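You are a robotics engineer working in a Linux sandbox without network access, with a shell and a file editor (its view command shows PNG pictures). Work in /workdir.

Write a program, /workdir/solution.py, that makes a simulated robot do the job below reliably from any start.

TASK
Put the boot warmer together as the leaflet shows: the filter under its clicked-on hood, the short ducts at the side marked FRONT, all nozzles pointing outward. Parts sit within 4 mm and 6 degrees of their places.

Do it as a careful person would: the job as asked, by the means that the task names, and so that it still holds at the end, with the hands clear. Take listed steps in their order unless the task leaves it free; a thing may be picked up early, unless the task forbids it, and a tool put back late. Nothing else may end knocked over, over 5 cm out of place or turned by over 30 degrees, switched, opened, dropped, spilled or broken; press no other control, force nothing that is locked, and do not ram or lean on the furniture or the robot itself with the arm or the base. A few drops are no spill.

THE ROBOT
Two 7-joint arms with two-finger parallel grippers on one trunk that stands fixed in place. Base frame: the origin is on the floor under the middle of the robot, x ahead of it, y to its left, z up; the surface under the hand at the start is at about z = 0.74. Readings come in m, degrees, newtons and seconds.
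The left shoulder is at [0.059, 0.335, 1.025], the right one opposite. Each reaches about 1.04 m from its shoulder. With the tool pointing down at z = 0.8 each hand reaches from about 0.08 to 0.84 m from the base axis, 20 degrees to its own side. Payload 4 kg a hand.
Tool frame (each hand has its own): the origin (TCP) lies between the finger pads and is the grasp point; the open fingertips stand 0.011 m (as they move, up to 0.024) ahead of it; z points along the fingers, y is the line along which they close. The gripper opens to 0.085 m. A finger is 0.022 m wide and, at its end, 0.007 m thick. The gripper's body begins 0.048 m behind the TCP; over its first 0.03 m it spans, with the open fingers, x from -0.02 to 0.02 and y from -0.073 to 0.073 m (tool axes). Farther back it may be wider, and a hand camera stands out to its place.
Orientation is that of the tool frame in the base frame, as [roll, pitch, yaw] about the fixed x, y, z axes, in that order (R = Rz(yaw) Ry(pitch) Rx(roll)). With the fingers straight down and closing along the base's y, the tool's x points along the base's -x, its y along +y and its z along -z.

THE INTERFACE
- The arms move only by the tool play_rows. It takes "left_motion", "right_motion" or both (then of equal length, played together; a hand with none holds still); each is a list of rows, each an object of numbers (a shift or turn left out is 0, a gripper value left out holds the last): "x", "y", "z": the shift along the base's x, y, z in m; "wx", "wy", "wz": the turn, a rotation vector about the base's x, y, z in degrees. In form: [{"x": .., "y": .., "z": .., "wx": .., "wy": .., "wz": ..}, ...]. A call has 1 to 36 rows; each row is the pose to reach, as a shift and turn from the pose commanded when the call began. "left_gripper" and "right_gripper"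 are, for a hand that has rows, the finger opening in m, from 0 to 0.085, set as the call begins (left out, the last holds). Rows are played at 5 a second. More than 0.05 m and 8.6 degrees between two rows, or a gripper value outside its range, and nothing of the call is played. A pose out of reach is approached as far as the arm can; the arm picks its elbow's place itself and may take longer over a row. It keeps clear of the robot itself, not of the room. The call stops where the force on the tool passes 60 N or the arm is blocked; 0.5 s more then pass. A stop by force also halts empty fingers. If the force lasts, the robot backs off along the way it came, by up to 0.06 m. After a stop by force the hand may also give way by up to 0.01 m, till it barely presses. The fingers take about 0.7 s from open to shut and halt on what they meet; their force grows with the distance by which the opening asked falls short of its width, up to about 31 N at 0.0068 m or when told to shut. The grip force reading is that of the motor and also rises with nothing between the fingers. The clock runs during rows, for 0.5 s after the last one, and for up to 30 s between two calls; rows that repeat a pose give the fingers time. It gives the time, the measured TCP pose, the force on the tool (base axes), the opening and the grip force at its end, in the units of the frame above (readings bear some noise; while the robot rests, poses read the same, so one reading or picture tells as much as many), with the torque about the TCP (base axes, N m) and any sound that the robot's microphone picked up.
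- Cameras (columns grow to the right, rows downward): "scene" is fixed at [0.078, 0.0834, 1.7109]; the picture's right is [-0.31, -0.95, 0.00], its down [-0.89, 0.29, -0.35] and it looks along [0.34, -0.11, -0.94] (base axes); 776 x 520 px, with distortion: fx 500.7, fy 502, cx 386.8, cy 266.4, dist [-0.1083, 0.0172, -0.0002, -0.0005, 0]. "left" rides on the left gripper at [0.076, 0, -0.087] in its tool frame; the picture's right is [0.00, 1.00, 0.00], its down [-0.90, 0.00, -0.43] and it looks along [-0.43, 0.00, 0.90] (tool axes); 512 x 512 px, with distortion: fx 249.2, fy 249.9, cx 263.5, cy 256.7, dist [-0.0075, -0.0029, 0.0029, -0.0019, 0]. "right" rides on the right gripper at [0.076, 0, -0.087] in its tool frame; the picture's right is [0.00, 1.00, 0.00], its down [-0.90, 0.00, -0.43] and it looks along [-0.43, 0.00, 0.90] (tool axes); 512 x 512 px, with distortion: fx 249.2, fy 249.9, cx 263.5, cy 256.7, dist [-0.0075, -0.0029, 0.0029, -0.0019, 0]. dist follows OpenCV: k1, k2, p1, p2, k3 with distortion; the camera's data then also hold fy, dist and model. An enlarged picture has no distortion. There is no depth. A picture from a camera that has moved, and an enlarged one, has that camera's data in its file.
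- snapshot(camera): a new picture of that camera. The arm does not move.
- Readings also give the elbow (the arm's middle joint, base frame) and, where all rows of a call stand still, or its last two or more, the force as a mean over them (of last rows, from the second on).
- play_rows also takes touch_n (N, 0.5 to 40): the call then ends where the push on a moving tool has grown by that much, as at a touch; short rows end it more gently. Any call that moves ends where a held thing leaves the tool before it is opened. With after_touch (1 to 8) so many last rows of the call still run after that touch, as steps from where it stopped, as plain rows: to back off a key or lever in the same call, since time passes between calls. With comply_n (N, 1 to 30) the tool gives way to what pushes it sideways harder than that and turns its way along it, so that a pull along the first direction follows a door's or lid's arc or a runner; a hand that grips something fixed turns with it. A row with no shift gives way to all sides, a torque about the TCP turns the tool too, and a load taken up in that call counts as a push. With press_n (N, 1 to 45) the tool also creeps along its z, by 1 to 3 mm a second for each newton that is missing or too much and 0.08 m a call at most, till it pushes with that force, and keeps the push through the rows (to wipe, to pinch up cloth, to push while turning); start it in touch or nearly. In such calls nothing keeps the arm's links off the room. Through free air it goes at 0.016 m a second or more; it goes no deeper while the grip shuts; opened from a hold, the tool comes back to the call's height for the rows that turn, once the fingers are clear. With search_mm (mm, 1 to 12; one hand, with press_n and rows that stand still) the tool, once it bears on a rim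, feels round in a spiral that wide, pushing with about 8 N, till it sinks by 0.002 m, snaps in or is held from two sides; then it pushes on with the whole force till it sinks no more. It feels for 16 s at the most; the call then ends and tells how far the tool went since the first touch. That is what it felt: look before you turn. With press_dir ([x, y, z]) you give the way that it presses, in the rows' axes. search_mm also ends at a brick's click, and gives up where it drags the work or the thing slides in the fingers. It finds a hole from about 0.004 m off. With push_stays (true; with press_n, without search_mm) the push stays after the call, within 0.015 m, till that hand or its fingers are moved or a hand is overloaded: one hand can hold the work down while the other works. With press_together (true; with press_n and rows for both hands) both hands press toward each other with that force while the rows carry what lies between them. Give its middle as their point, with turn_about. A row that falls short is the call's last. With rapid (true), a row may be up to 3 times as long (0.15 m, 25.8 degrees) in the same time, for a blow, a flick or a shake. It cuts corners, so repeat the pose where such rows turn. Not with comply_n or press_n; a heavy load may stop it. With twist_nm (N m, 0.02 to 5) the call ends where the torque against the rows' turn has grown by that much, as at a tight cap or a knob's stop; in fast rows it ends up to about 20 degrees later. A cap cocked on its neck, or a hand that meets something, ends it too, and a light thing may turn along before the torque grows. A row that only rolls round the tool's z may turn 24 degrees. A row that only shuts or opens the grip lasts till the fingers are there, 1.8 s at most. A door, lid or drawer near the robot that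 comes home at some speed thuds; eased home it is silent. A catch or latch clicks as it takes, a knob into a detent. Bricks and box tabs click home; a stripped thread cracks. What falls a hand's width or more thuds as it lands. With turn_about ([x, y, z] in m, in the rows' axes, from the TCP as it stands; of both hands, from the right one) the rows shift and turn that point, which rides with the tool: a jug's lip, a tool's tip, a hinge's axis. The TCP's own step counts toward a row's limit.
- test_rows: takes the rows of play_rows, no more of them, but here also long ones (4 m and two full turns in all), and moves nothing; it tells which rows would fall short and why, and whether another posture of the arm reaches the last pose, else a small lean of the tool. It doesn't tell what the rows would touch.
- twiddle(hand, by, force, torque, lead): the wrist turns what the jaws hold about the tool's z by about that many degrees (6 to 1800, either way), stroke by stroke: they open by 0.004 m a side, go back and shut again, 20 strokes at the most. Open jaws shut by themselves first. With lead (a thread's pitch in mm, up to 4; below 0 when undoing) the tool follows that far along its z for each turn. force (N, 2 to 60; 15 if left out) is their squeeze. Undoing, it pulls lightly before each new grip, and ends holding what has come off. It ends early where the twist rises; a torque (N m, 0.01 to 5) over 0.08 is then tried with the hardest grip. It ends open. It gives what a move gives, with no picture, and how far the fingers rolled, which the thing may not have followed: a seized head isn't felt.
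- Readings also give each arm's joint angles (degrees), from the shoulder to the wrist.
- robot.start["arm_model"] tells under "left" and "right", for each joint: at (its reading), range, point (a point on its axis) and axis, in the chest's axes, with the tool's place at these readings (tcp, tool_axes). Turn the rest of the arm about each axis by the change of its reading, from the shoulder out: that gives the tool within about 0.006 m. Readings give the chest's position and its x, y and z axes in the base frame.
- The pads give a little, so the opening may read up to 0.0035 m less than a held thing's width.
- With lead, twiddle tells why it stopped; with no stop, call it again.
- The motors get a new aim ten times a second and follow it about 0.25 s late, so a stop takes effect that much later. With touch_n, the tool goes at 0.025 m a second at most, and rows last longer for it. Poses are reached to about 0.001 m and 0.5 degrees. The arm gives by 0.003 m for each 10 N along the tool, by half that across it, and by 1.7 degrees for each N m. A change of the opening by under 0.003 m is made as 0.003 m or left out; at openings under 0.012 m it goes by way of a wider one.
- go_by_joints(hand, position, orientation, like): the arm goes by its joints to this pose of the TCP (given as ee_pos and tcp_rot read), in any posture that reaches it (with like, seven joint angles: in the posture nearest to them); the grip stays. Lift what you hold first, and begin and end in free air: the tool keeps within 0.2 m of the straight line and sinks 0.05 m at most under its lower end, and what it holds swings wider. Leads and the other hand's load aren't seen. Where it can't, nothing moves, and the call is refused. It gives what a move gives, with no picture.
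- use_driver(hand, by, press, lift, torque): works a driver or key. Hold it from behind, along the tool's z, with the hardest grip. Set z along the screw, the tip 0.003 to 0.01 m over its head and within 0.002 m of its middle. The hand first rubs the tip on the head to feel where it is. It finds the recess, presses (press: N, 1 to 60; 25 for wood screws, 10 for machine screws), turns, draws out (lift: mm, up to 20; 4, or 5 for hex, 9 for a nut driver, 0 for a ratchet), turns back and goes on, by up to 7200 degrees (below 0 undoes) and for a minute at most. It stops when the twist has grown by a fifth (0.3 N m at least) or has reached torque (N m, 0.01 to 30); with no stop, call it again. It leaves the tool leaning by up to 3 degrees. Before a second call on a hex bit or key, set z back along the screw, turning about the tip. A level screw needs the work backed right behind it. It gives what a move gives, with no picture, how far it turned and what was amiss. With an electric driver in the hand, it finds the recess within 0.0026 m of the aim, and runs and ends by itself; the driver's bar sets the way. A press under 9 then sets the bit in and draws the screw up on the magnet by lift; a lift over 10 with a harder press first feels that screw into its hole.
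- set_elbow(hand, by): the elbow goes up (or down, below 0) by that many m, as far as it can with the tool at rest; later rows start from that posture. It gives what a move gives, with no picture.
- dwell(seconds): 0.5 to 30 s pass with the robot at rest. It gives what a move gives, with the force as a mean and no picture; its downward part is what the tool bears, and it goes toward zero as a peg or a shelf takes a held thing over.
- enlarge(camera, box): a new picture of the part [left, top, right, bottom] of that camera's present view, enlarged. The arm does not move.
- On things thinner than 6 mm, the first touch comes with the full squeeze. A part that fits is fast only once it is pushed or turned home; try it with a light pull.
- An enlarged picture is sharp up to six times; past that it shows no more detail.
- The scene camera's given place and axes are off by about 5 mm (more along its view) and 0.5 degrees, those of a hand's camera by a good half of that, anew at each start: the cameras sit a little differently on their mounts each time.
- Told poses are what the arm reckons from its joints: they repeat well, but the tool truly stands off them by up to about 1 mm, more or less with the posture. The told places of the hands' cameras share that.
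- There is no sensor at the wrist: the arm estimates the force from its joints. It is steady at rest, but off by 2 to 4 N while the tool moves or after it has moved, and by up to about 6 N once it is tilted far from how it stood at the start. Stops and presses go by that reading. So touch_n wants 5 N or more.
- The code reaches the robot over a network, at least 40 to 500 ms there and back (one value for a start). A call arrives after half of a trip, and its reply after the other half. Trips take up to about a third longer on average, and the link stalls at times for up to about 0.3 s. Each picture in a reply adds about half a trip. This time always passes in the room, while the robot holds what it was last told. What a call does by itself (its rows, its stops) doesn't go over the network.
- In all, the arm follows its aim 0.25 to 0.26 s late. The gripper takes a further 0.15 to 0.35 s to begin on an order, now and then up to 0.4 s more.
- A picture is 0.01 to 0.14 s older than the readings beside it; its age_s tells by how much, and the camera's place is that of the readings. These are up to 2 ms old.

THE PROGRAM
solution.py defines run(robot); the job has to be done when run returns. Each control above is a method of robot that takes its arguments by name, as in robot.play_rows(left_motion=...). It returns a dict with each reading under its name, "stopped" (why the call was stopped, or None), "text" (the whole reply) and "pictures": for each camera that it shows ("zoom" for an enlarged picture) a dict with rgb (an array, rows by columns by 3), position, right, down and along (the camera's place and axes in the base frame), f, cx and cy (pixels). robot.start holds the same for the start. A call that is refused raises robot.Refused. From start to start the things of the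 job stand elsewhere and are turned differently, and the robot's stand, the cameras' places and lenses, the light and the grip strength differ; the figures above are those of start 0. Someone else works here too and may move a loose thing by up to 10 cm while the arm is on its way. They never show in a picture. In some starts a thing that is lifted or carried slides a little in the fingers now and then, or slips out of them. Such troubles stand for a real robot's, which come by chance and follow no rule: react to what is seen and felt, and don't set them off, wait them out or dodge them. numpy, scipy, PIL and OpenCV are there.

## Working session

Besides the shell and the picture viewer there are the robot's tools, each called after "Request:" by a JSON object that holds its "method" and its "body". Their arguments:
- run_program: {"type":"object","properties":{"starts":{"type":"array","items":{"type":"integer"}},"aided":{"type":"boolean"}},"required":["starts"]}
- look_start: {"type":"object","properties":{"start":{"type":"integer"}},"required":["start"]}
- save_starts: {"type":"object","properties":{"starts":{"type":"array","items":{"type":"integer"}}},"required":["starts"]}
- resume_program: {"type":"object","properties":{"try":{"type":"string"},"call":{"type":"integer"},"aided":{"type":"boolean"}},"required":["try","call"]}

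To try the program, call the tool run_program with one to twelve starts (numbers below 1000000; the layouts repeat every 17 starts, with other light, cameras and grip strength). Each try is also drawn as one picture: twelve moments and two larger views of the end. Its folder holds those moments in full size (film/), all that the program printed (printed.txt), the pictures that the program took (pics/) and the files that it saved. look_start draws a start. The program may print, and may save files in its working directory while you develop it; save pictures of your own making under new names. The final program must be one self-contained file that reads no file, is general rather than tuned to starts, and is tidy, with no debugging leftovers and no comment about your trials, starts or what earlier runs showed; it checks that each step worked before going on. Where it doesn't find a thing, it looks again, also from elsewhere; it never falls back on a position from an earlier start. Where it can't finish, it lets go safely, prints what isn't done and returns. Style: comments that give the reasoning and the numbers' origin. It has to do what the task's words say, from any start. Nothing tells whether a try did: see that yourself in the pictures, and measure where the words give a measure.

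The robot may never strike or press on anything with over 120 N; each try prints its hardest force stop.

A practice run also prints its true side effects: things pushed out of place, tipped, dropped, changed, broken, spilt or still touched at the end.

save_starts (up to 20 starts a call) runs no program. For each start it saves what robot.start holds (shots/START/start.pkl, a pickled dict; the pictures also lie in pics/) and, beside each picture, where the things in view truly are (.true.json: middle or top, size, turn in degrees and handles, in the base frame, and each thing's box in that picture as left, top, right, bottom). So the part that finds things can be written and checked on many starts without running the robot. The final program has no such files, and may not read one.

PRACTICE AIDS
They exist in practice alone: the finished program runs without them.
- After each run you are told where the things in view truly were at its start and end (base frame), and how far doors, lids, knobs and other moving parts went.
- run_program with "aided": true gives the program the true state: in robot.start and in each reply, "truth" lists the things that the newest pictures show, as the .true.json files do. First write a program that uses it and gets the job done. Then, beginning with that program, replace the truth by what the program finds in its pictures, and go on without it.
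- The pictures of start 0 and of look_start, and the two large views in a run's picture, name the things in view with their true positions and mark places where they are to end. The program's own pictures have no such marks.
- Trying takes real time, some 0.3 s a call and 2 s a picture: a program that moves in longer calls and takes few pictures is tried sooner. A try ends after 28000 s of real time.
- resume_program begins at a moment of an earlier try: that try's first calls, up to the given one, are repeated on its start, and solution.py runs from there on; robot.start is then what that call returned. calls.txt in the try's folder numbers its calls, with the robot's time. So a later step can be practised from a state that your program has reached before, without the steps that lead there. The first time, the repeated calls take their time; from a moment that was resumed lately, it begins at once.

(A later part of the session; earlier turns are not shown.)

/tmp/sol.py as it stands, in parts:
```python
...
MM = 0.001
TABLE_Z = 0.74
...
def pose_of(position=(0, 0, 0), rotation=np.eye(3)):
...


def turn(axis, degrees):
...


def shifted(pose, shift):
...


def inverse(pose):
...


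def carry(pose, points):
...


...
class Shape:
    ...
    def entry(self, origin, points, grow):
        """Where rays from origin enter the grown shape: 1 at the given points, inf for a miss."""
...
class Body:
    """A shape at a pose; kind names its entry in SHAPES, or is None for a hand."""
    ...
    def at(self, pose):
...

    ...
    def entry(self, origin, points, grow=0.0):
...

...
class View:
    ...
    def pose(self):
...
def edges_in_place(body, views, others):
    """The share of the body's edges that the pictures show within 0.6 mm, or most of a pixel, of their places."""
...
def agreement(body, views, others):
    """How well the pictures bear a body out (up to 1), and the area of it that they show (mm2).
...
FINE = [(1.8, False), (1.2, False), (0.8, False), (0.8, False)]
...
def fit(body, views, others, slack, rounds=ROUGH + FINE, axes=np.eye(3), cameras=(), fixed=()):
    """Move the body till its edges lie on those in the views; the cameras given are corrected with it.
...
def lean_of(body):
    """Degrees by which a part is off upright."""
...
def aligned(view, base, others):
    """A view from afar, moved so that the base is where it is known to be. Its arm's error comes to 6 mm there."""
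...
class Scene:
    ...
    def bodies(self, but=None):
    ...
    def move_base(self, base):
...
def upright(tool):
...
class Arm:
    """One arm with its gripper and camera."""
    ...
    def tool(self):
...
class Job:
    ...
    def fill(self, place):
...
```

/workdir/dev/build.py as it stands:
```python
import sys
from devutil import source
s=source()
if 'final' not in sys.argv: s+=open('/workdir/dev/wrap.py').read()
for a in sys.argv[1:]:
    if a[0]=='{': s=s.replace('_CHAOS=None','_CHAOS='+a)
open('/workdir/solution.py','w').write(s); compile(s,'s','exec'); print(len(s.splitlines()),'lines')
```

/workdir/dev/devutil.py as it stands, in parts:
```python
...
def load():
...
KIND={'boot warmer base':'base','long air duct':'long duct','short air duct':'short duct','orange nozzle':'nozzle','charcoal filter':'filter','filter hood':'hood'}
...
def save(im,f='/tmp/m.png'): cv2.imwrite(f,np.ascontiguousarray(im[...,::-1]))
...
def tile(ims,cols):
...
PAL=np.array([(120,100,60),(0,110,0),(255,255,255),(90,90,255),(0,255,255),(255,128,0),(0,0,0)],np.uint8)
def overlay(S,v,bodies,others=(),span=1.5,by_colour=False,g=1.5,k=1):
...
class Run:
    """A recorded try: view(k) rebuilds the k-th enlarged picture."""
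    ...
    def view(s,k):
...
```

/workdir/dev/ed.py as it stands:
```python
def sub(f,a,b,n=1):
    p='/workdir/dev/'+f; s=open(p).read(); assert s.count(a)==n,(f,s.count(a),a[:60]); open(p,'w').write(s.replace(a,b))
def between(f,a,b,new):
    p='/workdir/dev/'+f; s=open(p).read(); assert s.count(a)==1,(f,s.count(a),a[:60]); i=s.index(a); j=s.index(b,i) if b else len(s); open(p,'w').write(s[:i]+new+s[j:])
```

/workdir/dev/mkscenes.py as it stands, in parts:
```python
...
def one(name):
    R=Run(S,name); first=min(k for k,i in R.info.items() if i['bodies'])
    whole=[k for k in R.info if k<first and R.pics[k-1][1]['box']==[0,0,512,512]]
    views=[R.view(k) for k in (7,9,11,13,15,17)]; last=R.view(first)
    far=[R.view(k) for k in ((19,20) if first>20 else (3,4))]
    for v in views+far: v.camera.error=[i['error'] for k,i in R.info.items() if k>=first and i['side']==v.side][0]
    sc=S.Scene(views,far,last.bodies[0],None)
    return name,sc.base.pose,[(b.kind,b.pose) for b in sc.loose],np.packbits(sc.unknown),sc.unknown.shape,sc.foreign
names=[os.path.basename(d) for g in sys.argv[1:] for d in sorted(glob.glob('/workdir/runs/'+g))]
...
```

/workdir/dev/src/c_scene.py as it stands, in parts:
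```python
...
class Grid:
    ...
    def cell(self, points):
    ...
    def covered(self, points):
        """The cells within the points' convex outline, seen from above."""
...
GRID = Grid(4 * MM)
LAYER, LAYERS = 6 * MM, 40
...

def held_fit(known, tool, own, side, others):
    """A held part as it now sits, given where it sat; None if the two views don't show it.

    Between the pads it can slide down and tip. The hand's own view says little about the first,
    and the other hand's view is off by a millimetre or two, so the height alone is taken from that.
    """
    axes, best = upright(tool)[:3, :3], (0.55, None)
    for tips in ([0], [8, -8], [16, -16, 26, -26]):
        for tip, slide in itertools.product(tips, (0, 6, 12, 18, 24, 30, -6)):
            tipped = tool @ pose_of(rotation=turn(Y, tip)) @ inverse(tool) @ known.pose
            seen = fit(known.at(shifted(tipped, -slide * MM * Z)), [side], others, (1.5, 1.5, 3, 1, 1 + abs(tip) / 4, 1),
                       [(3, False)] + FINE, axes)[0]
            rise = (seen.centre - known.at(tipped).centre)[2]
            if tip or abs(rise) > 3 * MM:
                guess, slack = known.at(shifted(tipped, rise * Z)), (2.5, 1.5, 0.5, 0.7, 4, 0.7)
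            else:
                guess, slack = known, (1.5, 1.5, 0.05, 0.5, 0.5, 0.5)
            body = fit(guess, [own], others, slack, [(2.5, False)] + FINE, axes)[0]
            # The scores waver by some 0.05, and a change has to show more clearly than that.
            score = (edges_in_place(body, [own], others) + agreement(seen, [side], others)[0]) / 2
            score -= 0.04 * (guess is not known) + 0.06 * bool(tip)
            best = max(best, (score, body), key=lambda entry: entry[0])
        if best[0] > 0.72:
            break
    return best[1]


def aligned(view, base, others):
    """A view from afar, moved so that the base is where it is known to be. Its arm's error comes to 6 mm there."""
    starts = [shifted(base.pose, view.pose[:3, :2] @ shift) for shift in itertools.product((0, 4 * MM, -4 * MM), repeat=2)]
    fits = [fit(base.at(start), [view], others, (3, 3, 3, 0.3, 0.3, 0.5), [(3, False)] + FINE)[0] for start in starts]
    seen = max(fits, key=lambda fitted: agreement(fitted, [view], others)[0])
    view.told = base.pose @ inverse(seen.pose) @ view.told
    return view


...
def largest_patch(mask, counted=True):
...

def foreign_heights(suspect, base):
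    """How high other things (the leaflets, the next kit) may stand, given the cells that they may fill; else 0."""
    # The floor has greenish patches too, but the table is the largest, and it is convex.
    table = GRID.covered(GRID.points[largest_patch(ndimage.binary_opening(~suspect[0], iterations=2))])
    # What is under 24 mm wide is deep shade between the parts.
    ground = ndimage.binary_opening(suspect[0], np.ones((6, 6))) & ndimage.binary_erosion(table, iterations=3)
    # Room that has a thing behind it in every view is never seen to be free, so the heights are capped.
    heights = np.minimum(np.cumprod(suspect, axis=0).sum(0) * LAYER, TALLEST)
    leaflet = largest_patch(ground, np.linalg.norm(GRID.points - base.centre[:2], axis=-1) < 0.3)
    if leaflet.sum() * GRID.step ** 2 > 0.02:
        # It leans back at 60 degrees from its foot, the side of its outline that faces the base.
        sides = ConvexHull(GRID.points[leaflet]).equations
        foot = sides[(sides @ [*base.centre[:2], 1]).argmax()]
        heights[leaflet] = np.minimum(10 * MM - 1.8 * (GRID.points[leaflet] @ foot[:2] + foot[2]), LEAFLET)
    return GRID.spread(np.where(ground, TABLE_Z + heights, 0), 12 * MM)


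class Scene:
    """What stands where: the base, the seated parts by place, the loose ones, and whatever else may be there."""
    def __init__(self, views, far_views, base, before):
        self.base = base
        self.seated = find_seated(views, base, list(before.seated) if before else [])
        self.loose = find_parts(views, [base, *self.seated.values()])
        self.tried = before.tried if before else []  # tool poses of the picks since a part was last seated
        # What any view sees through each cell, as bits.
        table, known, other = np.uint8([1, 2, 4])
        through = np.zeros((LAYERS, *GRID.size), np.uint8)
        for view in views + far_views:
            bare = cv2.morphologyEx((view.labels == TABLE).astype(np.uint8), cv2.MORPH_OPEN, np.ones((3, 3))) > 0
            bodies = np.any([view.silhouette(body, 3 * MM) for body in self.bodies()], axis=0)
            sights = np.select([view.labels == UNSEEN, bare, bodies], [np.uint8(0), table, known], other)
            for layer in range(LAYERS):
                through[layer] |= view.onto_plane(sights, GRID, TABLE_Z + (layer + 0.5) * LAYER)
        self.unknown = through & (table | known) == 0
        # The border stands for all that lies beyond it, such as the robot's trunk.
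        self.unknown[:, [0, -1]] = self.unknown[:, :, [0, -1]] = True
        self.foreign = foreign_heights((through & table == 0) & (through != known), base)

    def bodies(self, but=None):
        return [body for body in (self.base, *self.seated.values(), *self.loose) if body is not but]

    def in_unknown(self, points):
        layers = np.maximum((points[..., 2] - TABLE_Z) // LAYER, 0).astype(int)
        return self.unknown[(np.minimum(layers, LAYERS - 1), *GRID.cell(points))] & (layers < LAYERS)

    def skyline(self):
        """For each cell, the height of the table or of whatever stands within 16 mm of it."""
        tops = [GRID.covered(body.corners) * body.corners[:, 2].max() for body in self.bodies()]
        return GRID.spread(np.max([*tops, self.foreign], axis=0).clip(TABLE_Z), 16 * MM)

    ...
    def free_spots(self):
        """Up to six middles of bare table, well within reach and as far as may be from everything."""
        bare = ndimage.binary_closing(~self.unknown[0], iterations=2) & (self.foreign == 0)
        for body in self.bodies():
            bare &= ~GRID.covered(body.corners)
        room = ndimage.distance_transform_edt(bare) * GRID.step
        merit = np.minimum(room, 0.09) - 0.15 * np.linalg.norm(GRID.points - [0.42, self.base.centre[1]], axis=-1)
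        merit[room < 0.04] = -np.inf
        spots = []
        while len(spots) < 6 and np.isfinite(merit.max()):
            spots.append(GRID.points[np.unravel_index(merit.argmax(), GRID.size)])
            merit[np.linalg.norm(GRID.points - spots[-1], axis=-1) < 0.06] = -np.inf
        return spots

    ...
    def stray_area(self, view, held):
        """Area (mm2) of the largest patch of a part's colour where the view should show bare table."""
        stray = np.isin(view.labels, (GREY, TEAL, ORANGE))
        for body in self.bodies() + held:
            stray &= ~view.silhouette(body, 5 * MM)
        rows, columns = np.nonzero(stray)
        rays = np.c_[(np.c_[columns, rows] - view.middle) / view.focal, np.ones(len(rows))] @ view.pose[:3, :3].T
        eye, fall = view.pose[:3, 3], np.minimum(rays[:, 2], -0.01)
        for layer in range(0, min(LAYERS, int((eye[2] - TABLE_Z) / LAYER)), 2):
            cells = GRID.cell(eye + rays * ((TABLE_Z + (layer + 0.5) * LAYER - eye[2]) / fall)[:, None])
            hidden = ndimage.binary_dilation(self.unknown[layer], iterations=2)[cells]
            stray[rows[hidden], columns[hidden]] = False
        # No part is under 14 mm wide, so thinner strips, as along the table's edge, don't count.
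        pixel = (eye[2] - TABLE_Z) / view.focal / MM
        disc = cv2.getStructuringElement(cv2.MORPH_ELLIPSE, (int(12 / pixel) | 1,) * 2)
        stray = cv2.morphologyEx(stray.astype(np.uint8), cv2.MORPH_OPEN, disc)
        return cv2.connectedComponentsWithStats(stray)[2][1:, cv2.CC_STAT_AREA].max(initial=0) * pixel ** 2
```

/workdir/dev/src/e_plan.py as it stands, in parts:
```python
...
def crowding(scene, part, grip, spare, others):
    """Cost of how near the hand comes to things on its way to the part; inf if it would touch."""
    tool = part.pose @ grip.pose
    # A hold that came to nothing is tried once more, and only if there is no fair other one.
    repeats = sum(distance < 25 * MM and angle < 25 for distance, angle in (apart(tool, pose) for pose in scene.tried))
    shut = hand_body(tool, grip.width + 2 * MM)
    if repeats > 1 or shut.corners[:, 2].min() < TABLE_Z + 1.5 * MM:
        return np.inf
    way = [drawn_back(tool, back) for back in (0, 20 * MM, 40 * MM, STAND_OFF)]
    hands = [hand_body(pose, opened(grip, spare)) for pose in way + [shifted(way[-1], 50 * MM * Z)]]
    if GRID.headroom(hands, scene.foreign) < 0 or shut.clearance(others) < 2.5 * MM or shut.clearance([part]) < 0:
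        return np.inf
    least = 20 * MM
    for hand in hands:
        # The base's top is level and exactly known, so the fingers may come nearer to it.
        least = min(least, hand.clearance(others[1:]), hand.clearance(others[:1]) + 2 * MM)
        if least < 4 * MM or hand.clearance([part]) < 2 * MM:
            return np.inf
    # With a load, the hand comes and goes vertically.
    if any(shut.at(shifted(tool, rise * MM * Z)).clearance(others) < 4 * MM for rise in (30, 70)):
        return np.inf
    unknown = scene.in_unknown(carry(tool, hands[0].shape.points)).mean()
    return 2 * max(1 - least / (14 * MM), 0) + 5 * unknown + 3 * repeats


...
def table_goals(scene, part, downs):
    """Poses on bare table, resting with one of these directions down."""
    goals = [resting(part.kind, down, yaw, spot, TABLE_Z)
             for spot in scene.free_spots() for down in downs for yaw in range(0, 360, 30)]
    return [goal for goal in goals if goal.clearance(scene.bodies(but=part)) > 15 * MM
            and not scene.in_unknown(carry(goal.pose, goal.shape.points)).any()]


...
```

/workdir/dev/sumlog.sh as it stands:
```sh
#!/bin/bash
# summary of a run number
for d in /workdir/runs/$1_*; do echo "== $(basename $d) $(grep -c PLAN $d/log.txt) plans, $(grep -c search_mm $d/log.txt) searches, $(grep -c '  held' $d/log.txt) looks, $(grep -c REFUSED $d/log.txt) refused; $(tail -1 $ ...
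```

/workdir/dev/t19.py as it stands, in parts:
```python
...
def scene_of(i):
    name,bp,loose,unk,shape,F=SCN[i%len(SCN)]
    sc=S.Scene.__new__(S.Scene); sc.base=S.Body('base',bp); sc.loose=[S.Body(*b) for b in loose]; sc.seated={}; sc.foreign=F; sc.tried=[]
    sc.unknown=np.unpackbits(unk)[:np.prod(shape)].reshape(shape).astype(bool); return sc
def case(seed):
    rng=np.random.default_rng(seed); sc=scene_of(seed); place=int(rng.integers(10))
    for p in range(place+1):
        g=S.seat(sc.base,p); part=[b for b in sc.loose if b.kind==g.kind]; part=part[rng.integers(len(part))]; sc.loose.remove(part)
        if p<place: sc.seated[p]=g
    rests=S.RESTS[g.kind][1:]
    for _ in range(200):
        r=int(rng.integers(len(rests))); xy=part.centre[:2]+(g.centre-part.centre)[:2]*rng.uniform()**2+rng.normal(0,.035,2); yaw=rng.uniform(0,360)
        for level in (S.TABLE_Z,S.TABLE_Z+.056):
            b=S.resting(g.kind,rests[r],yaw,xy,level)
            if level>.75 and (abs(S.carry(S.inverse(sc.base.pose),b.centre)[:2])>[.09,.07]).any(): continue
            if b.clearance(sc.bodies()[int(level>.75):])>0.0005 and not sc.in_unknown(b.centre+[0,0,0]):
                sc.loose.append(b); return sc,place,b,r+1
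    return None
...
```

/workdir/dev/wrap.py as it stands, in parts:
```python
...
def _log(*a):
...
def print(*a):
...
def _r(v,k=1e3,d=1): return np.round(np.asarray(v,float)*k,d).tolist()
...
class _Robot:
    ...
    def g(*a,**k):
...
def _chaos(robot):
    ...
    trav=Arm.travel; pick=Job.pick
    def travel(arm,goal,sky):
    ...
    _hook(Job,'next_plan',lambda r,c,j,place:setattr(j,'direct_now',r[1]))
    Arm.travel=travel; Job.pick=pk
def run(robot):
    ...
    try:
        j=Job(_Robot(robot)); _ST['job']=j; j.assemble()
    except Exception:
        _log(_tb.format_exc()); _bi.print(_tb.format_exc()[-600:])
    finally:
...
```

Request:
{"method": "run_program", "body": {"starts": [17,21,22,25], "aided": true}}

```text
start 17: the program ran to its end; ended at 1795 s after 731 calls; force stops 0; side effects: none; picture: runs/015_start17/film.png
truly, at the start (base frame, m): boot warmer base middle [0.524, 0.057, 0.768], turned -173.0 degrees; long air duct middle [0.55, 0.181, 0.8], turned -88.0 degrees; orange nozzle middle [0.441, 0.187, 0.784], turned -84.0 degrees; long air duct middle [0.518, -0.12, 0.8], turned -124.0 degrees; orange nozzle middle [0.456, -0.111, 0.784], turned -176.0 degrees; short air duct middle [0.56, 0.283, 0.773], turned -102.0 degrees; orange nozzle middle [0.34, 0.197, 0.784], turned -67.0 degrees; short air duct middle [0.61, -0.128, 0.773], turned -94.0 degrees; orange nozzle middle [0.402, -0.194, 0.784], turned -104.0 degrees; charcoal filter middle [0.354, 0.127, 0.765], turned -59.0 degrees; filter hood middle [0.365, -0.034, 0.75], turned -158.0 degrees; silver stud middle [0.359, -0.335, 0.762], turned -90.0 degrees; red heel stud middle [0.359, -0.38, 0.765], turned -90.0 degrees; short stud block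 middle [0.359, -0.38, 0.749], turned -90.0 degrees; yellow toe cleat middle [0.359, -0.425, 0.762], turned -90.0 degrees
truly, at the end (base frame, m): boot warmer base middle [0.524, 0.057, 0.768], turned -173.0 degrees; long air duct middle [0.465, 0.008, 0.84], turned -173.0 degrees; orange nozzle middle [0.594, 0.011, 0.929], turned 7.0 degrees; long air duct middle [0.592, 0.023, 0.84], turned 7.0 degrees; orange nozzle middle [0.582, 0.118, 0.874], turned -173.0 degrees; short air duct middle [0.456, 0.091, 0.813], turned -174.0 degrees; orange nozzle middle [0.455, 0.103, 0.874], turned -174.0 degrees; short air duct middle [0.583, 0.106, 0.813], turned 7.0 degrees; orange nozzle middle [0.466, -0.004, 0.929], turned 7.0 degrees; charcoal filter middle [0.524, 0.057, 0.787], turned -173.0 degrees; filter hood middle [0.524, 0.057, 0.807], turned 7.0 degrees; silver stud middle [0.359, -0.543, 0.762], turned -90.0 degrees; long stud block middle [0.359, -0.61, 0.749], turned -90.0 degrees; yellow toe cleat middle [0.359, -0.425, 0.762], turned -90.0 degrees; red heel stud middle [0.359, -0.38, 0.765], turned -90.0 degrees; black riser middle [0.429, -0.82, 0.761], turned -86.0 degrees
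206 Looking again: dropped on purpose.
398 Looking again: the hood is not as it was thought to be.
674 Looking again: dropped on purpose.
1058 Looking again: dropped on purpose.
1193 Looking again: dropped on purpose.
1541 Looking again: cannot see how the nozzle sits in the fingers.
1794 The boot warmer is put together.

start 21: the program ran to its end; ended at 1873 s after 749 calls; force stops 0; side effects: none; picture: runs/015_start21/film.png
truly, at the start (base frame, m): boot warmer base middle [0.548, -0.091, 0.768], turned 95.0 degrees; long air duct middle [0.575, 0.07, 0.8], turned -53.0 degrees; orange nozzle middle [0.45, 0.089, 0.784], turned 92.0 degrees; long air duct middle [0.603, -0.253, 0.8], turned -124.0 degrees; orange nozzle middle [0.422, -0.284, 0.784], turned 84.0 degrees; short air duct middle [0.541, 0.141, 0.773], turned -66.0 degrees; orange nozzle middle [0.332, 0.08, 0.784], turned -60.0 degrees; short air duct middle [0.589, -0.357, 0.773], turned 140.0 degrees; orange nozzle middle [0.318, -0.286, 0.784], turned -64.0 degrees; charcoal filter middle [0.353, 0.001, 0.765], turned -77.0 degrees; filter hood middle [0.385, -0.108, 0.75], turned -124.0 degrees; silver stud middle [0.359, -0.485, 0.762], turned -90.0 degrees; red heel stud middle [0.359, -0.53, 0.765], turned -90.0 degrees; short stud block middle [0.359, -0.53, 0.749], turned -90.0 degrees; boot warmer leaflet middle [0.769, -0.118, 0.873], turned -85.0 degrees; yellow toe cleat middle [0.359, -0.575, 0.762], turned -90.0 degrees
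truly, at the end (base frame, m): boot warmer base middle [0.549, -0.091, 0.768], turned 95.0 degrees; long air duct middle [0.501, -0.031, 0.84], turned 96.0 degrees; orange nozzle middle [0.5, -0.16, 0.929], turned -84.0 degrees; long air duct middle [0.513, -0.159, 0.84], turned 96.0 degrees; orange nozzle middle [0.608, -0.15, 0.874], turned 95.0 degrees; short air duct middle [0.596, -0.151, 0.813], turned -85.0 degrees; orange nozzle middle [0.489, -0.032, 0.929], turned -85.0 degrees; short air duct middle [0.584, -0.024, 0.813], turned 96.0 degrees; orange nozzle middle [0.596, -0.022, 0.874], turned 96.0 degrees; charcoal filter middle [0.549, -0.091, 0.787], turned -85.0 degrees; filter hood middle [0.549, -0.091, 0.807], turned -85.0 degrees; yellow toe cleat middle [0.359, -0.575, 0.762], turned -90.0 degrees; red heel stud middle [0.359, -0.53, 0.765], turned -90.0 degrees; silver stud middle [0.359, -0.692, 0.762], turned -90.0 degrees; silver stud middle [0.359, -0.485, 0.762], turned -90.0 degrees; short stud block middle [0.359, -0.53, 0.749], turned -90.0 degrees
167 Looking again: dropped on purpose.
303 Looking again: the filter is not as it was thought to be.
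729 Looking again: dropped on purpose.
1202 Looking again: dropped on purpose.
1334 Looking again: dropped on purpose.
1872 The boot warmer is put together.

start 22: the program ran to its end; ended at 2397 s after 1080 calls; force stops 0; side effects: none; picture: runs/015_start22/film.png
truly, at the start (base frame, m): boot warmer base middle [0.64, 0.091, 0.768], turned -44.0 degrees; long air duct middle [0.595, 0.26, 0.8], turned -25.0 degrees; orange nozzle middle [0.404, 0.039, 0.784], turned -55.0 degrees; long air duct middle [0.806, -0.019, 0.8], turned -89.0 degrees; orange nozzle middle [0.648, -0.146, 0.784], turned -34.0 degrees; short air duct middle [0.421, 0.189, 0.773], turned -66.0 degrees; orange nozzle middle [0.344, 0.138, 0.784], turned -15.0 degrees; short air duct middle [0.87, -0.094, 0.773], turned 141.0 degrees; orange nozzle middle [0.743, -0.194, 0.784], turned -36.0 degrees; charcoal filter middle [0.496, -0.062, 0.765], turned 98.0 degrees; filter hood middle [0.55, -0.137, 0.75], turned -4.0 degrees
truly, at the end (base frame, m): boot warmer base middle [0.64, 0.091, 0.768], turned -44.0 degrees; long air duct middle [0.624, 0.165, 0.84], turned -44.0 degrees; orange nozzle middle [0.649, 0.007, 0.874], turned -44.0 degrees; long air duct middle [0.716, 0.076, 0.84], turned -44.0 degrees; orange nozzle middle [0.724, 0.085, 0.929], turned 136.0 degrees; short air duct middle [0.657, 0.016, 0.813], turned 136.0 degrees; orange nozzle middle [0.558, 0.097, 0.874], turned -44.0 degrees; short air duct middle [0.565, 0.105, 0.813], turned 136.0 degrees; orange nozzle middle [0.632, 0.174, 0.929], turned 136.0 degrees; charcoal filter middle [0.64, 0.091, 0.787], turned -44.0 degrees; filter hood middle [0.64, 0.091, 0.807],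 turned 136.0 degrees
123 Looking again: dropped on purpose.
225 Looking again: something seems to have been moved.
426 Looking again: dropped on purpose.
698 Looking again: cannot see how the hood sits in the fingers.
957 Looking again: dropped on purpose.
1450 Looking again: dropped on purpose.
1579 Looking again: dropped on purpose.
2396 The boot warmer is put together.

start 25: the program ran to its end; ended at 1973 s after 789 calls; force stops 0; side effects: none; picture: runs/015_start25/film.png
truly, at the start (base frame, m): boot warmer base middle [0.527, -0.114, 0.768], turned -96.0 degrees; long air duct middle [0.522, 0.04, 0.8], turned -175.0 degrees; orange nozzle middle [0.364, 0.068, 0.784], turned -72.0 degrees; long air duct middle [0.569, -0.265, 0.8], turned 125.0 degrees; orange nozzle middle [0.446, -0.282, 0.784], turned -90.0 degrees; short air duct middle [0.558, 0.161, 0.773], turned -77.0 degrees; orange nozzle middle [0.343, 0.14, 0.784], turned -118.0 degrees; short air duct middle [0.594, -0.359, 0.773], turned -86.0 degrees; orange nozzle middle [0.483, -0.409, 0.784], turned -69.0 degrees; charcoal filter middle [0.329, -0.08, 0.765], turned -67.0 degrees; filter hood middle [0.363, -0.286, 0.75], turned 41.0 degrees; silver stud middle [0.359, -0.485, 0.762], turned -90.0 degrees; red heel stud middle [0.359, -0.53, 0.765], turned -90.0 degrees; short stud block middle [0.359, -0.53, 0.749], turned -90.0 degrees; yellow toe cleat middle [0.359, -0.575, 0.762], turned -90.0 degrees; silver stud middle [0.359, -0.693, 0.762], turned -90.0 degrees
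truly, at the end (base frame, m): boot warmer base middle [0.527, -0.114, 0.768], turned -96.0 degrees; long air duct middle [0.576, -0.055, 0.84], turned -96.0 degrees; orange nozzle middle [0.574, -0.183, 0.929], turned 84.0 degrees; long air duct middle [0.562, -0.182, 0.84], turned 84.0 degrees; orange nozzle middle [0.466, -0.171, 0.874], turned -96.0 degrees; short air duct middle [0.492, -0.046, 0.813], turned 84.0 degrees; orange nozzle middle [0.588, -0.057, 0.929], turned 84.0 degrees; short air duct middle [0.478, -0.173, 0.813], turned -96.0 degrees; orange nozzle middle [0.48, -0.044, 0.874], turned -97.0 degrees; charcoal filter middle [0.528, -0.114, 0.787], turned -96.0 degrees; filter hood middle [0.527, -0.114, 0.807], turned 84.0 degrees; yellow toe cleat middle [0.359, -0.575, 0.762], turned -90.0 degrees; red heel stud middle [0.359, -0.53, 0.765], turned -90.0 degrees; silver stud middle [0.359, -0.693, 0.762], turned -90.0 degrees; silver stud middle [0.359, -0.485, 0.762], turned -90.0 degrees; short stud block middle [0.359, -0.53, 0.749], turned -90.0 degrees
172 Looking again: dropped on purpose.
605 Looking again: dropped on purpose.
865 Looking again: the long duct is not as it was thought to be.
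1231 Looking again: dropped on purpose.
1366 Looking again: dropped on purpose.
1674 Looking again: something seems to have been moved.
1972 The boot warmer is put together.
```

```bash
cd /workdir/dev; ./sumlog.sh 015 0; for s in 17 22 25; do grep -B4 "cannot see\|seems to" ../runs/015_start$s/log.txt | cut -c1-210; echo; done; grep -h "PLAN.*DETOUR\|CHAOS" ../runs/015_start22/log.txt | cut -c1-170
```

```text
== 015_start17 18 plans, 1 searches, 14 looks, 0 refused; [1794.0 c731 p180] END real 1430
== 015_start21 19 plans, 0 searches, 16 looks, 3 refused; [1872.1 c749 p178] END real 1472
== 015_start22 29 plans, 0 searches, 24 looks, 5 refused; [2396.3 c1080 p249] END real 1933
== 015_start25 20 plans, 1 searches, 16 looks, 0 refused; [1971.8 c789 p187] END real 1504
[1479.9 c613 p151] PLAN place 9 nozzle DETOUR right w 32.6 tilt -3 30 from [366.0, -22.0, 769.0] lean 123 to [432.0, -132.0, 774.0] lean 90 real 1197
[1514.6 c623 p153]   refit nozzle [1.2, -0.8, 2.2] 2.5 [0.95, 0.96, 0.94] vs truth [-0.2, -0.6, -0.5] yaw -0.1 lean 125.4/124
[1524.2 c627 p153]   feel 0.4 F [-0.7, -0.5, 2.8]
[1530.1 c631 p153]   gap 32.3
[1541.2 c637 p156] PRINT Looking again: cannot see how the nozzle sits in the fingers.

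[ 123.4 c64 p22] PRINT Looking again: dropped on purpose.
[ 196.3 c92 p30] SCENE 6 views; base [640.2, 91.3, 770.0] -44.0 seated [] [-0.1, -0.1, -0.12, -0.08, -0.12, -0.15, -0.07, -0.08, -0.08, -0.07] loose no[405,40,784]0/0.79 no[648,-145,784]0/0.77 no[744,-193,784]0
[ 196.3 c92 p30] PLAN place 0 filter direct left w 14.0 tilt 0 0 from [526.0, -51.0, 765.0] lean 0 to [640.0, 91.0, 787.0] lean 0 real 154
[ 215.1 c94 p30] CHAOS belief filter [-79.4, -50.5, 0.0]
[ 225.2 c98 p31] PRINT Looking again: something seems to have been moved.
--
[ 642.7 c263 p68] PLAN place 1 hood DETOUR right w 71.0 tilt -4 10 from [512.0, -136.0, 752.0] lean 104 to [556.0, -52.0, 752.0] lean 90 real 542
[ 682.5 c273 p70]   refit hood [-1.3, -2.3, 0.5] 13.7 [0.69, 0.68, 0.71] vs truth [-0.8, -1.0, 0.4] yaw -18.2 lean 90.2/90
[ 689.3 c277 p70]   feel -0.2 F [2.5, 1.6, 0.0]
[ 694.6 c281 p70]   gap 70.8
[ 698.4 c286 p73] PRINT Looking again: cannot see how the hood sits in the fingers.

[1644.6 c659 p155]   feel 6.2 F [-2.5, -1.0, 1.5]
[1648.4 c663 p157]   seated? nozzle 0.84 ([0.3, 0.9, 0.2], 0.3) vs truth [1.2, -1.2, -0.2] yaw 0.1 lean 0.0/0
[1648.4 c663 p157] PLAN place 9 nozzle DETOUR right w 32.6 tilt -22 50 from [549.0, -368.0, 759.0] lean 72 to [352.0, -228.0, 784.0] lean 0 real 1280
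[1673.6 c671 p158]   stray 792
[1673.6 c671 p158] PRINT Looking again: something seems to have been moved.

[ 123.4 c64 p22] CHAOS drop filter [495.3, -63.2, 836.9]
[ 215.1 c94 p30] CHAOS belief filter [-79.4, -50.5, 0.0]
[ 426.0 c177 p48] CHAOS drop hood [597.0, 11.1, 863.5]
[ 496.5 c205 p56] PLAN place 1 hood DETOUR left w 25.0 tilt -1 0 from [512.0, 51.0, 749.0] lean 179 to [492.0, 268.0, 750.0] lean 180 real 429
[ 576.1 c231 p62] PLAN place 1 hood DETOUR left w 71.0 tilt 39 -50 from [491.0, 268.0, 748.0] lean 178 to [512.0, -136.0, 752.0] lean 90 real 479
[ 642.7 c263 p68] PLAN place 1 hood DETOUR right w 71.0 tilt -4 10 from [512.0, -136.0, 752.0] lean 104 to [556.0, -52.0, 752.0] lean 90 real 542
[ 788.9 c322 p82] PLAN place 1 hood DETOUR left w 71.0 tilt -50 40 from [557.0, -51.0, 751.0] lean 90 to [484.0, -116.0, 750.0] lean 0 real 659
[ 957.0 c401 p97] CHAOS drop long duct [611.7, 234.7, 930.1]
[1083.8 c454 p112] PLAN place 3 long duct DETOUR left w 44.6 tilt -41 50 from [546.0, 346.0, 756.0] lean 91 to [528.0, -136.0, 800.0] lean 0 real 888
[1277.5 c562 p138] PLAN place 5 short duct DETOUR right w 32.6 tilt -40 -40 from [870.0, -93.0, 773.0] lean 0 to [508.0, -16.0, 773.0] lean 0 real 1051
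[1449.5 c645 p153] CHAOS drop nozzle [427.9, 48.9, 846.6]
[1579.0 c694 p163] CHAOS drop nozzle [347.8, 150.7, 845.0]
[1655.1 c722 p171] PLAN place 6 nozzle DETOUR right w 32.6 tilt 0 0 from [648.0, -145.0, 784.0] lean 0 to [492.0, 0.0, 784.0] lean 0 real 1334
[1775.3 c779 p184] PLAN place 7 nozzle DETOUR right w 32.6 tilt -10 -10 from [744.0, -193.0, 784.0] lean 0 to [480.0, -8.0, 784.0] lean 0 real 1425
[1881.7 c839 p197] PLAN place 8 nozzle DETOUR left w 45.0 tilt -21 -20 from [389.0, 73.0, 755.0] lean 91 to [500.0, 220.0, 756.0] lean 90 real 1516
[1947.3 c869 p203] PLAN place 8 nozzle DETOUR left w 45.0 tilt 1 0 from [414.0, 130.0, 755.0] lean 91 to [468.0, 8.0, 756.0] lean 90 real 1574
[2000.0 c896 p209] PLAN place 8 nozzle DETOUR right w 45.0 tilt -52 33 from [501.0, 221.0, 754.0] lean 93 to [400.0, 124.0, 784.0] lean 0 real 1616
[2131.8 c959 p222] PLAN place 9 nozzle DETOUR left w 45.0 tilt 0 0 from [468.0, 8.0, 755.0] lean 90 to [456.0, 172.0, 756.0] lean 90 real 1727
[2186.3 c987 p228] PLAN place 9 nozzle DETOUR right w 45.0 tilt -50 33 from [456.0, 172.0, 755.0] lean 91 to [408.0, 52.0, 784.0] lean 0 real 1773
```

```bash
cd /workdir/dev && export OMP_NUM_THREADS=1; cat > t27.py <<'E'
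from devutil import *
S=load(); ims=[]
for a in sys.argv[1:]:
    name,k=a.split(':'); k=int(k); R=Run(S,name); own=R.view(k-1); side=R.view(k); b=own.held
    side=S.aligned(side,own.bodies[0],own.bodies[1:]+[b]); O=own.bodies
    t=min([t for t in own.truth if KIND.get(t['name'])==b.kind],key=lambda t:np.linalg.norm(b.centre-t['centre']))
    print(a,'belief-truth',((b.centre-t['centre'])*1e3).round(1),'lean',round(S.lean_of(b),1),t['tilt'],'own',round(S.edges_in_place(b,[own],O),2),'side',np.round(S.agreement(b,[side],O),2))
    f=S.fit(b,[own],O,(1.5,1.5,.05,.5,.5,.5),[(2.5,False)]+S.FINE)[0]; g=S.fit(b,[side],O,(1.5,1.5,3,1,1,1),[(3,False)]+S.FINE)[0]
    print('   fitted own',round(S.edges_in_place(f,[own],O),2),'side',np.round(S.agreement(g,[side],O),2),((g.centre-b.centre)*1e3).round(1))
    ims+=[cv2.resize(overlay(S,v,[x],O),(600,600)) for v,x in ((own,f),(side,g))]
save(tile(ims,2))
E
python3 t27.py 015_start17:156 015_start22:73
```

```text
015_start17:156 belief-truth [13.3 -8.6 21.3] lean 89.8 97 own 0.06 side [3.00000e-01 1.39009e+03]
   fitted own 0.27 side [3.30000e-01 1.50427e+03] [-0.8  0.1 -1.1]
015_start22:73 belief-truth [-1.2  0.3  1. ] lean 90.1 90 own 0.83 side [0. 0.]
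   fitted own 0.85 side [0. 0.] [0. 0. 0.]
```

View /tmp/m.png

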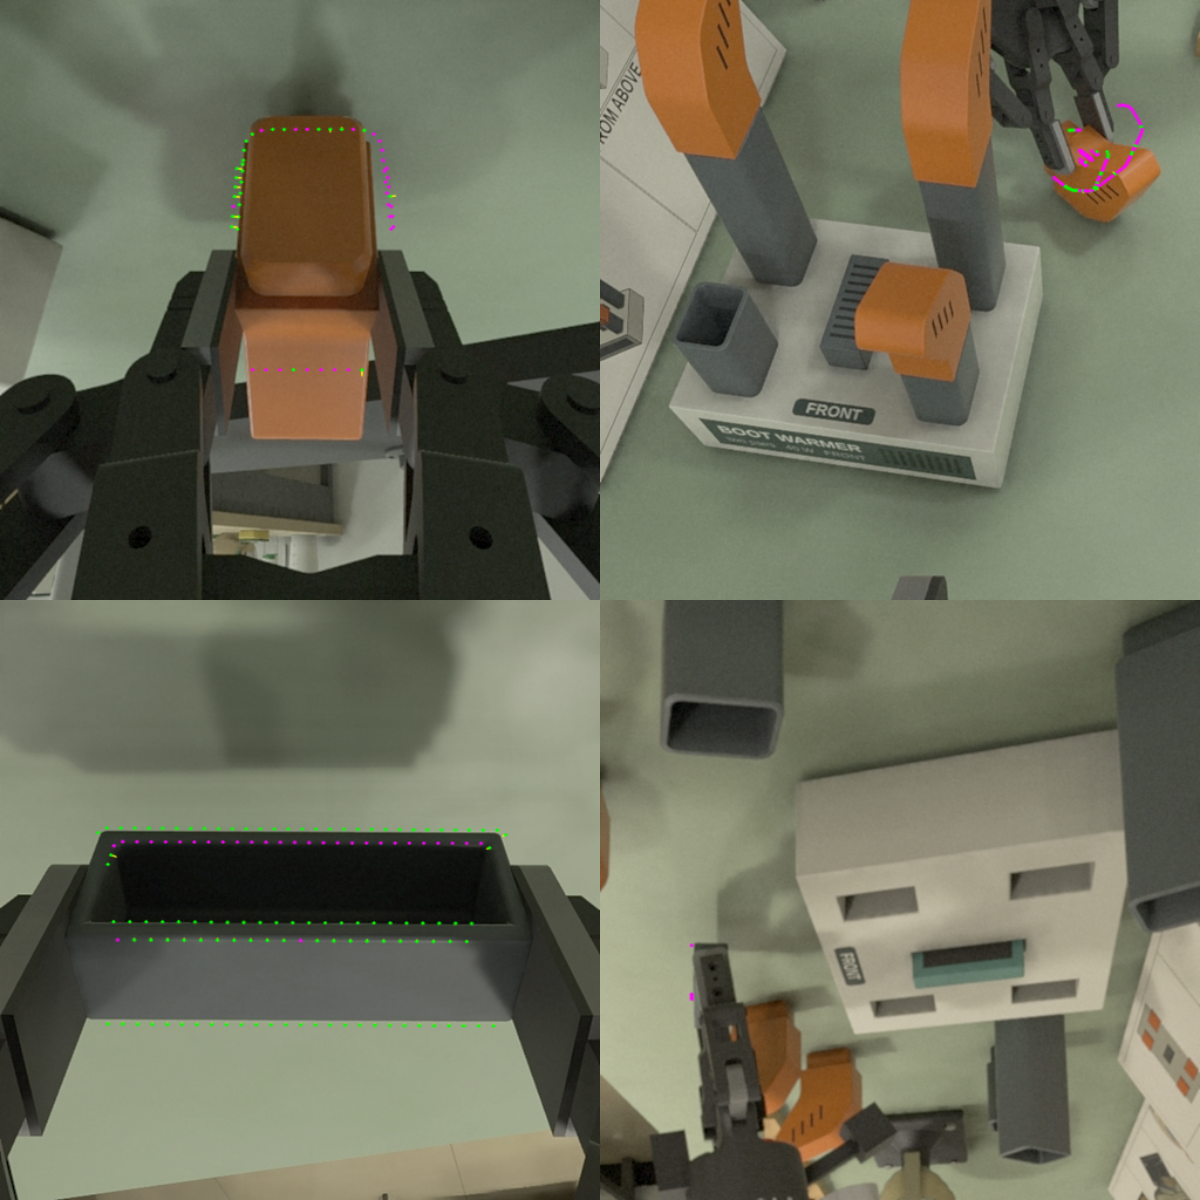

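```bash
cd /workdir/dev && export OMP_NUM_THREADS=1; python3 - <<'E'
from ed import *
C='src/c_scene.py'
between(C,"def held_fit(","def aligned(",'''def held_fit(known, tool, own, side, others):
    """A held part as it now sits, given where it sat; None if the two views don't show it.

    Between the pads it can tip, and slide down or along the fingers. The hand's own view says little about a slide,
    and the other hand's view is off by a millimetre or two, so the height alone is taken from that.
    """
    axes, best = upright(tool)[:3, :3], (0.55, None)
    ways = [-Z] if tool[2, 2] < -0.99 else [-Z, tool[:3, 2]]
    for tips in ([0], [8, -8], [16, -16, 26, -26]):
        for tip, way, slide in itertools.product(tips, ways, (0, 6, 12, 18, 24, 30, -6)):
            tipped = known.at(tool @ pose_of(rotation=turn(Y, tip)) @ inverse(tool) @ known.pose)
            seen = fit(known.at(shifted(tipped.pose, slide * MM * way)), [side], others,
                       (1.5, 1.5, 3, 1, 1 + abs(tip) / 4, 1), [(3, False)] + FINE, axes)[0]
            rise = (seen.centre - tipped.centre)[2]
            if tip or abs(rise) > 3 * MM:
                guess, slack = known.at(shifted(tipped.pose, way * rise / way[2])), (2.5, 1.5, 0.5, 0.7, 4, 0.7)
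            else:
                guess, slack = known, (1.5, 1.5, 0.05, 0.5, 0.5, 0.5)
            body = fit(guess, [own], others, slack, [(2.5, False)] + FINE, axes)[0]
            # The fingers may hide a small part from the other hand, whose view then counts for less.
            borne_out, area = agreement(seen, [side], others)
            score = np.average([edges_in_place(body, [own], others), borne_out], weights=[1, min(area / 300, 1)])
            # The scores waver by some 0.05, and a change has to show more clearly than that.
            score -= 0.04 * (guess is not known) + 0.06 * bool(tip)
            best = max(best, (score, body), key=lambda entry: entry[0])
        if best[0] > 0.72:
            break
    return best[1]


''')
E
cat > t28.py <<'E'
# re-run held_fit on all recorded held looks
from devutil import *
from multiprocessing import Pool
S=load(); cv2.setNumThreads(1)
def one(name):
    R=Run(S,name); out=[]
    for k in sorted(R.info):
        i=R.info[k]; j=R.info.get(k-1)
        if j and j['held'] and not i['held'] and i['loads'] and R.pics[k-2][1]['box']!=[0,0,512,512]:
            own=R.view(k-1); side=R.view(k); b=own.held; O=[S.Body(*x) for x in i['bodies']]
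            side=S.aligned(side,O[0],O[1:]+[b]); f=S.held_fit(b,own.tool,own,side,O)
            T=[t for t in own.truth+side.truth if KIND.get(t['name'])==b.kind]
            if not T: continue
            t=min(T,key=lambda t:np.linalg.norm(b.centre-t['centre']))
            e0=(b.centre-t['centre'])*1e3; e=None if f is None else (f.centre-t['centre'])*1e3
            out.append((name,k,b.kind,e0.round(1),None if e is None else e.round(1),None if f is None else round(S.lean_of(f)-t['tilt'],1)))
    return out
names=[os.path.basename(d) for g in sys.argv[1:] for d in sorted(glob.glob('/workdir/runs/'+g))]
with Pool(2) as p: out=sum(p.map(one,names),[])
print(len(out),'looks')
for o in out:
    if o[4] is None or np.linalg.norm(o[4])>3 or np.linalg.norm(o[3])>4: print(*o)
E
time python3 t28.py '015_*'
python3 - <<'E'
from devutil import *
S=load(); R=Run(S,'015_start25'); v=R.view(158)
save(np.hstack([overlay(S,v,v.bodies),PAL[v.labels]]))
E
```

```text
71 looks
015_start17 149 nozzle [-0.1 -2.  -2.5] [-0.1 -2.  -2.5] 2.3
015_start17 156 nozzle [13.3 -8.6 21.3] [-1.3  0.2 -0.3] -0.4
real	0m30.844s
user	0m51.209s
sys	0m0.620s
```

View /tmp/m.png

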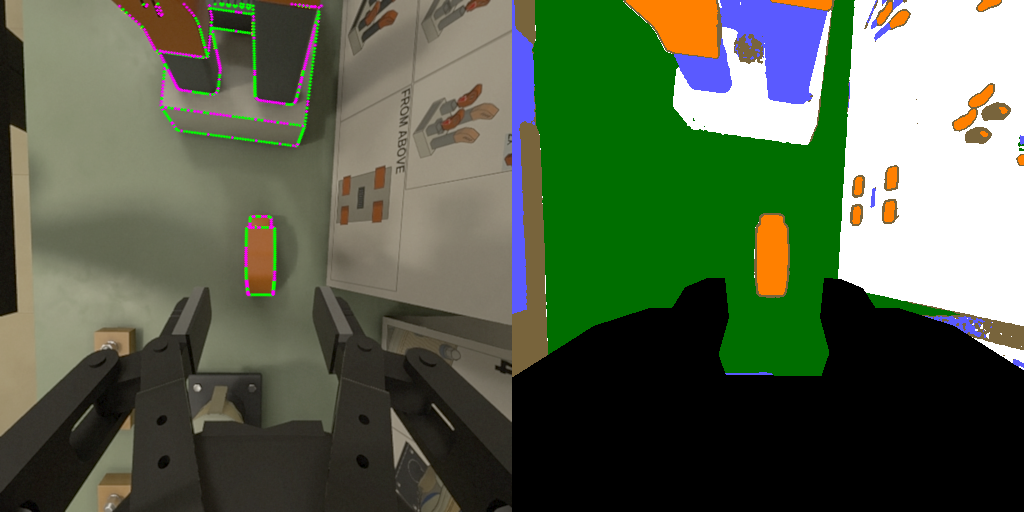

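```bash
cd /workdir/dev && export OMP_NUM_THREADS=1; python3 - <<'E'
from ed import *
C='src/c_scene.py'; P='src/e_plan.py'
between(C,"def foreign_heights(","    # Room that has a thing",'''def foreign_heights(suspect, table, base):
    """How high other things (the leaflets, the next kit) may stand, given the cells that they may fill; else 0."""
    # The table is convex. What is under 24 mm wide is deep shade between the parts.
    ground = ndimage.binary_erosion(GRID.covered(GRID.points[table]), iterations=3)
    ground &= ndimage.binary_opening(suspect[0], np.ones((6, 6)))
''')
between(C,"        self.unknown = through &","    def bodies(",'''        suspect = (through & table == 0) & (through != known)
        # The floor has greenish patches too, but the table is the largest.
        self.table = ndimage.binary_closing(largest_patch(ndimage.binary_opening(~suspect[0], iterations=2)), iterations=2)
        self.foreign = foreign_heights(suspect, self.table, base)

''')
between(C,"    def in_unknown(","    def skyline(","")
between(C,"        bare = ndimage.binary_closing(~self.unknown[0]","        room =",'''        bare = self.table & (self.foreign == 0)
        for body in self.bodies():
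            bare &= ~GRID.covered(body.corners)
''')
between(C,"        for layer in range(0, min(LAYERS, int((eye[2]","        # No part is under 14","""        for height in np.arange(TABLE_Z, eye[2], 2 * LAYER):
            hidden = self.foreign > height if height > TABLE_Z else ~ndimage.binary_erosion(self.table, iterations=2)
            stray[rows, columns] &= ~hidden[GRID.cell(eye + rays * ((height - eye[2]) / fall)[:, None])]
""")
sub(P,'''    unknown = scene.in_unknown(carry(tool, hands[0].shape.points)).mean()
    return 2 * max(1 - least / (14 * MM), 0) + 5 * unknown + 3 * repeats''','''    return 2 * max(1 - least / (14 * MM), 0) + 3 * repeats''')
sub(P,"and not scene.in_unknown(carry(goal.pose, goal.shape.points)).any()]","and (scene.table & (scene.foreign == 0))[GRID.cell(goal.corners)].all()]")
sub('mkscenes.py',"np.packbits(sc.unknown),sc.unknown.shape,","sc.table,None,")
sub('t19.py',"sc.unknown=np.unpackbits(unk)[:np.prod(shape)].reshape(shape).astype(bool)","sc.table=unk")
sub('t19.py',"not sc.in_unknown(b.centre+[0,0,0])","sc.table[S.GRID.cell(b.corners)].all()")
E
grep -n "unknown" src/*.py
cat > t29.py <<'E'
# stray_area on all recorded checks, with the scene rebuilt from the recorded survey views
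from devutil import *
from multiprocessing import Pool
S=load(); cv2.setNumThreads(1)
def one(name):
    R=Run(S,name); out=[]; sc=None
    surveys={int(l.split(']')[0].split(' p')[-1]):int(l.split('SCENE ')[1].split()[0]) for l in open(R.dir+'/log.txt') if 'SCENE' in l}
    whole=[k for k in sorted(R.info) if R.pics[k-1][1]['box']==[0,0,512,512] and k>2]
    insurvey=set(j for k,n in surveys.items() for j in [j for j in whole if j<=k][-n-2:])
    for k in whole:
        if k in surveys and k+1 in R.info:
            ks=[j for j in whole if j<=k][-surveys[k]-2:]; views=[R.view(j) for j in ks]; B=R.view(k+1).bodies
            for v in views: v.camera.error=[i['error'] for j,i in R.info.items() if j>=k-1 and i['side']==v.side][0]
            S.find_seated=lambda *a:{}; S.find_parts=lambda *a:B[1:]
            sc=S.Scene(views[:-2],views[-2:],B[0],None)
        elif sc and k not in insurvey:
            v=R.view(k); sc.base=v.bodies[0]; sc.loose=v.bodies[1:]
            a=sc.stray_area(v,[v.held] if v.held else [])
            if a>100: out.append((k,int(a)))
    return name,out
names=[os.path.basename(d) for g in sys.argv[1:] for d in sorted(glob.glob('/workdir/runs/'+g))]
with Pool(2) as p:
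    for o in p.imap(one,names): print(*o)
E
time python3 t29.py '015_*'; grep "stray\|CHAOS belief" ../runs/015_*/log.txt | cut -c9-90
```

```text
015_start17 [(44, 392)]
015_start21 []
015_start22 [(31, 2536)]
015_start25 []
015_start17/log.txt:[ 376.4 c152 p43] CHAOS belief hood [-16.3, 17.5, 0.0]
015_start21/log.txt:[ 287.8 c95 p30] CHAOS belief filter [-22.2, 9.0, 0.0]
015_start22/log.txt:[ 215.1 c94 p30] CHAOS belief filter [-79.4, -50.5, 0.0]
015_start25/log.txt:[1673.6 c671 p158]   stray 792
real	0m9.372s
user	0m16.764s
sys	0m0.565s
```

```bash
cd /workdir/dev && python3 - <<'E'
from ed import *
sub('wrap.py',"""    Arm.travel=travel;""","""    ins=Job.insert; sg=Job.seat_goal; ptc=Arm.press_till_click; fill=Job.fill; ft=Arm.feel_to
    def insert(j,arm,place,goal):
        if place in left.get('base',[]):
            left['base']=[p for p in left['base'] if p!=place]; d=pose_of(rng.uniform(.02,.08)*turn(Z,rng.uniform(0,360))@X)
            j.scene.move_base(j.scene.base.at(d@j.scene.base.pose)); goal=goal.at(d@goal.pose); _log('CHAOS base',_r(d[:3,3]))
        if place==1 and left.get('soft'):
            mode=left['soft']; left['soft']=0; arm.press_till_click=lambda f:_log('CHAOS no press')
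            if mode==2:
                off=pose_of([0.0012*rng.choice([-1,1]),0.0012*rng.choice([-1,1]),0],turn(Z,rng.choice([-1,1])*rng.uniform(.5,1.5))); j.seat_goal=lambda p,l:(lambda g:g.at(g.pose@off))(sg(j,p,l)); _log('CHAOS off',_r(off[:3,3]))
            try: return ins(j,arm,place,goal)
            finally:
                del arm.press_till_click
                if mode==2: del j.seat_goal
        return ins(j,arm,place,goal)
    def fl(j,place):
        if place>left.get('last',99): raise KeyError('enough')
        return fill(j,place)
    if left.get('soft'): left['soft']=int(rng.integers(1,3)) if left['soft']==3 else left['soft']
    Job.insert=insert; Job.fill=fl
    Arm.travel=travel;""")
sub('wrap.py',"    except Exception:\n","    except KeyError as e:\n        _log(_tb.format_exc()[-100:])\n    except Exception:\n")
E
python3 build.py '{"soft":3,"base":[0,3],"last":3}'
```

```text
1910 lines
```

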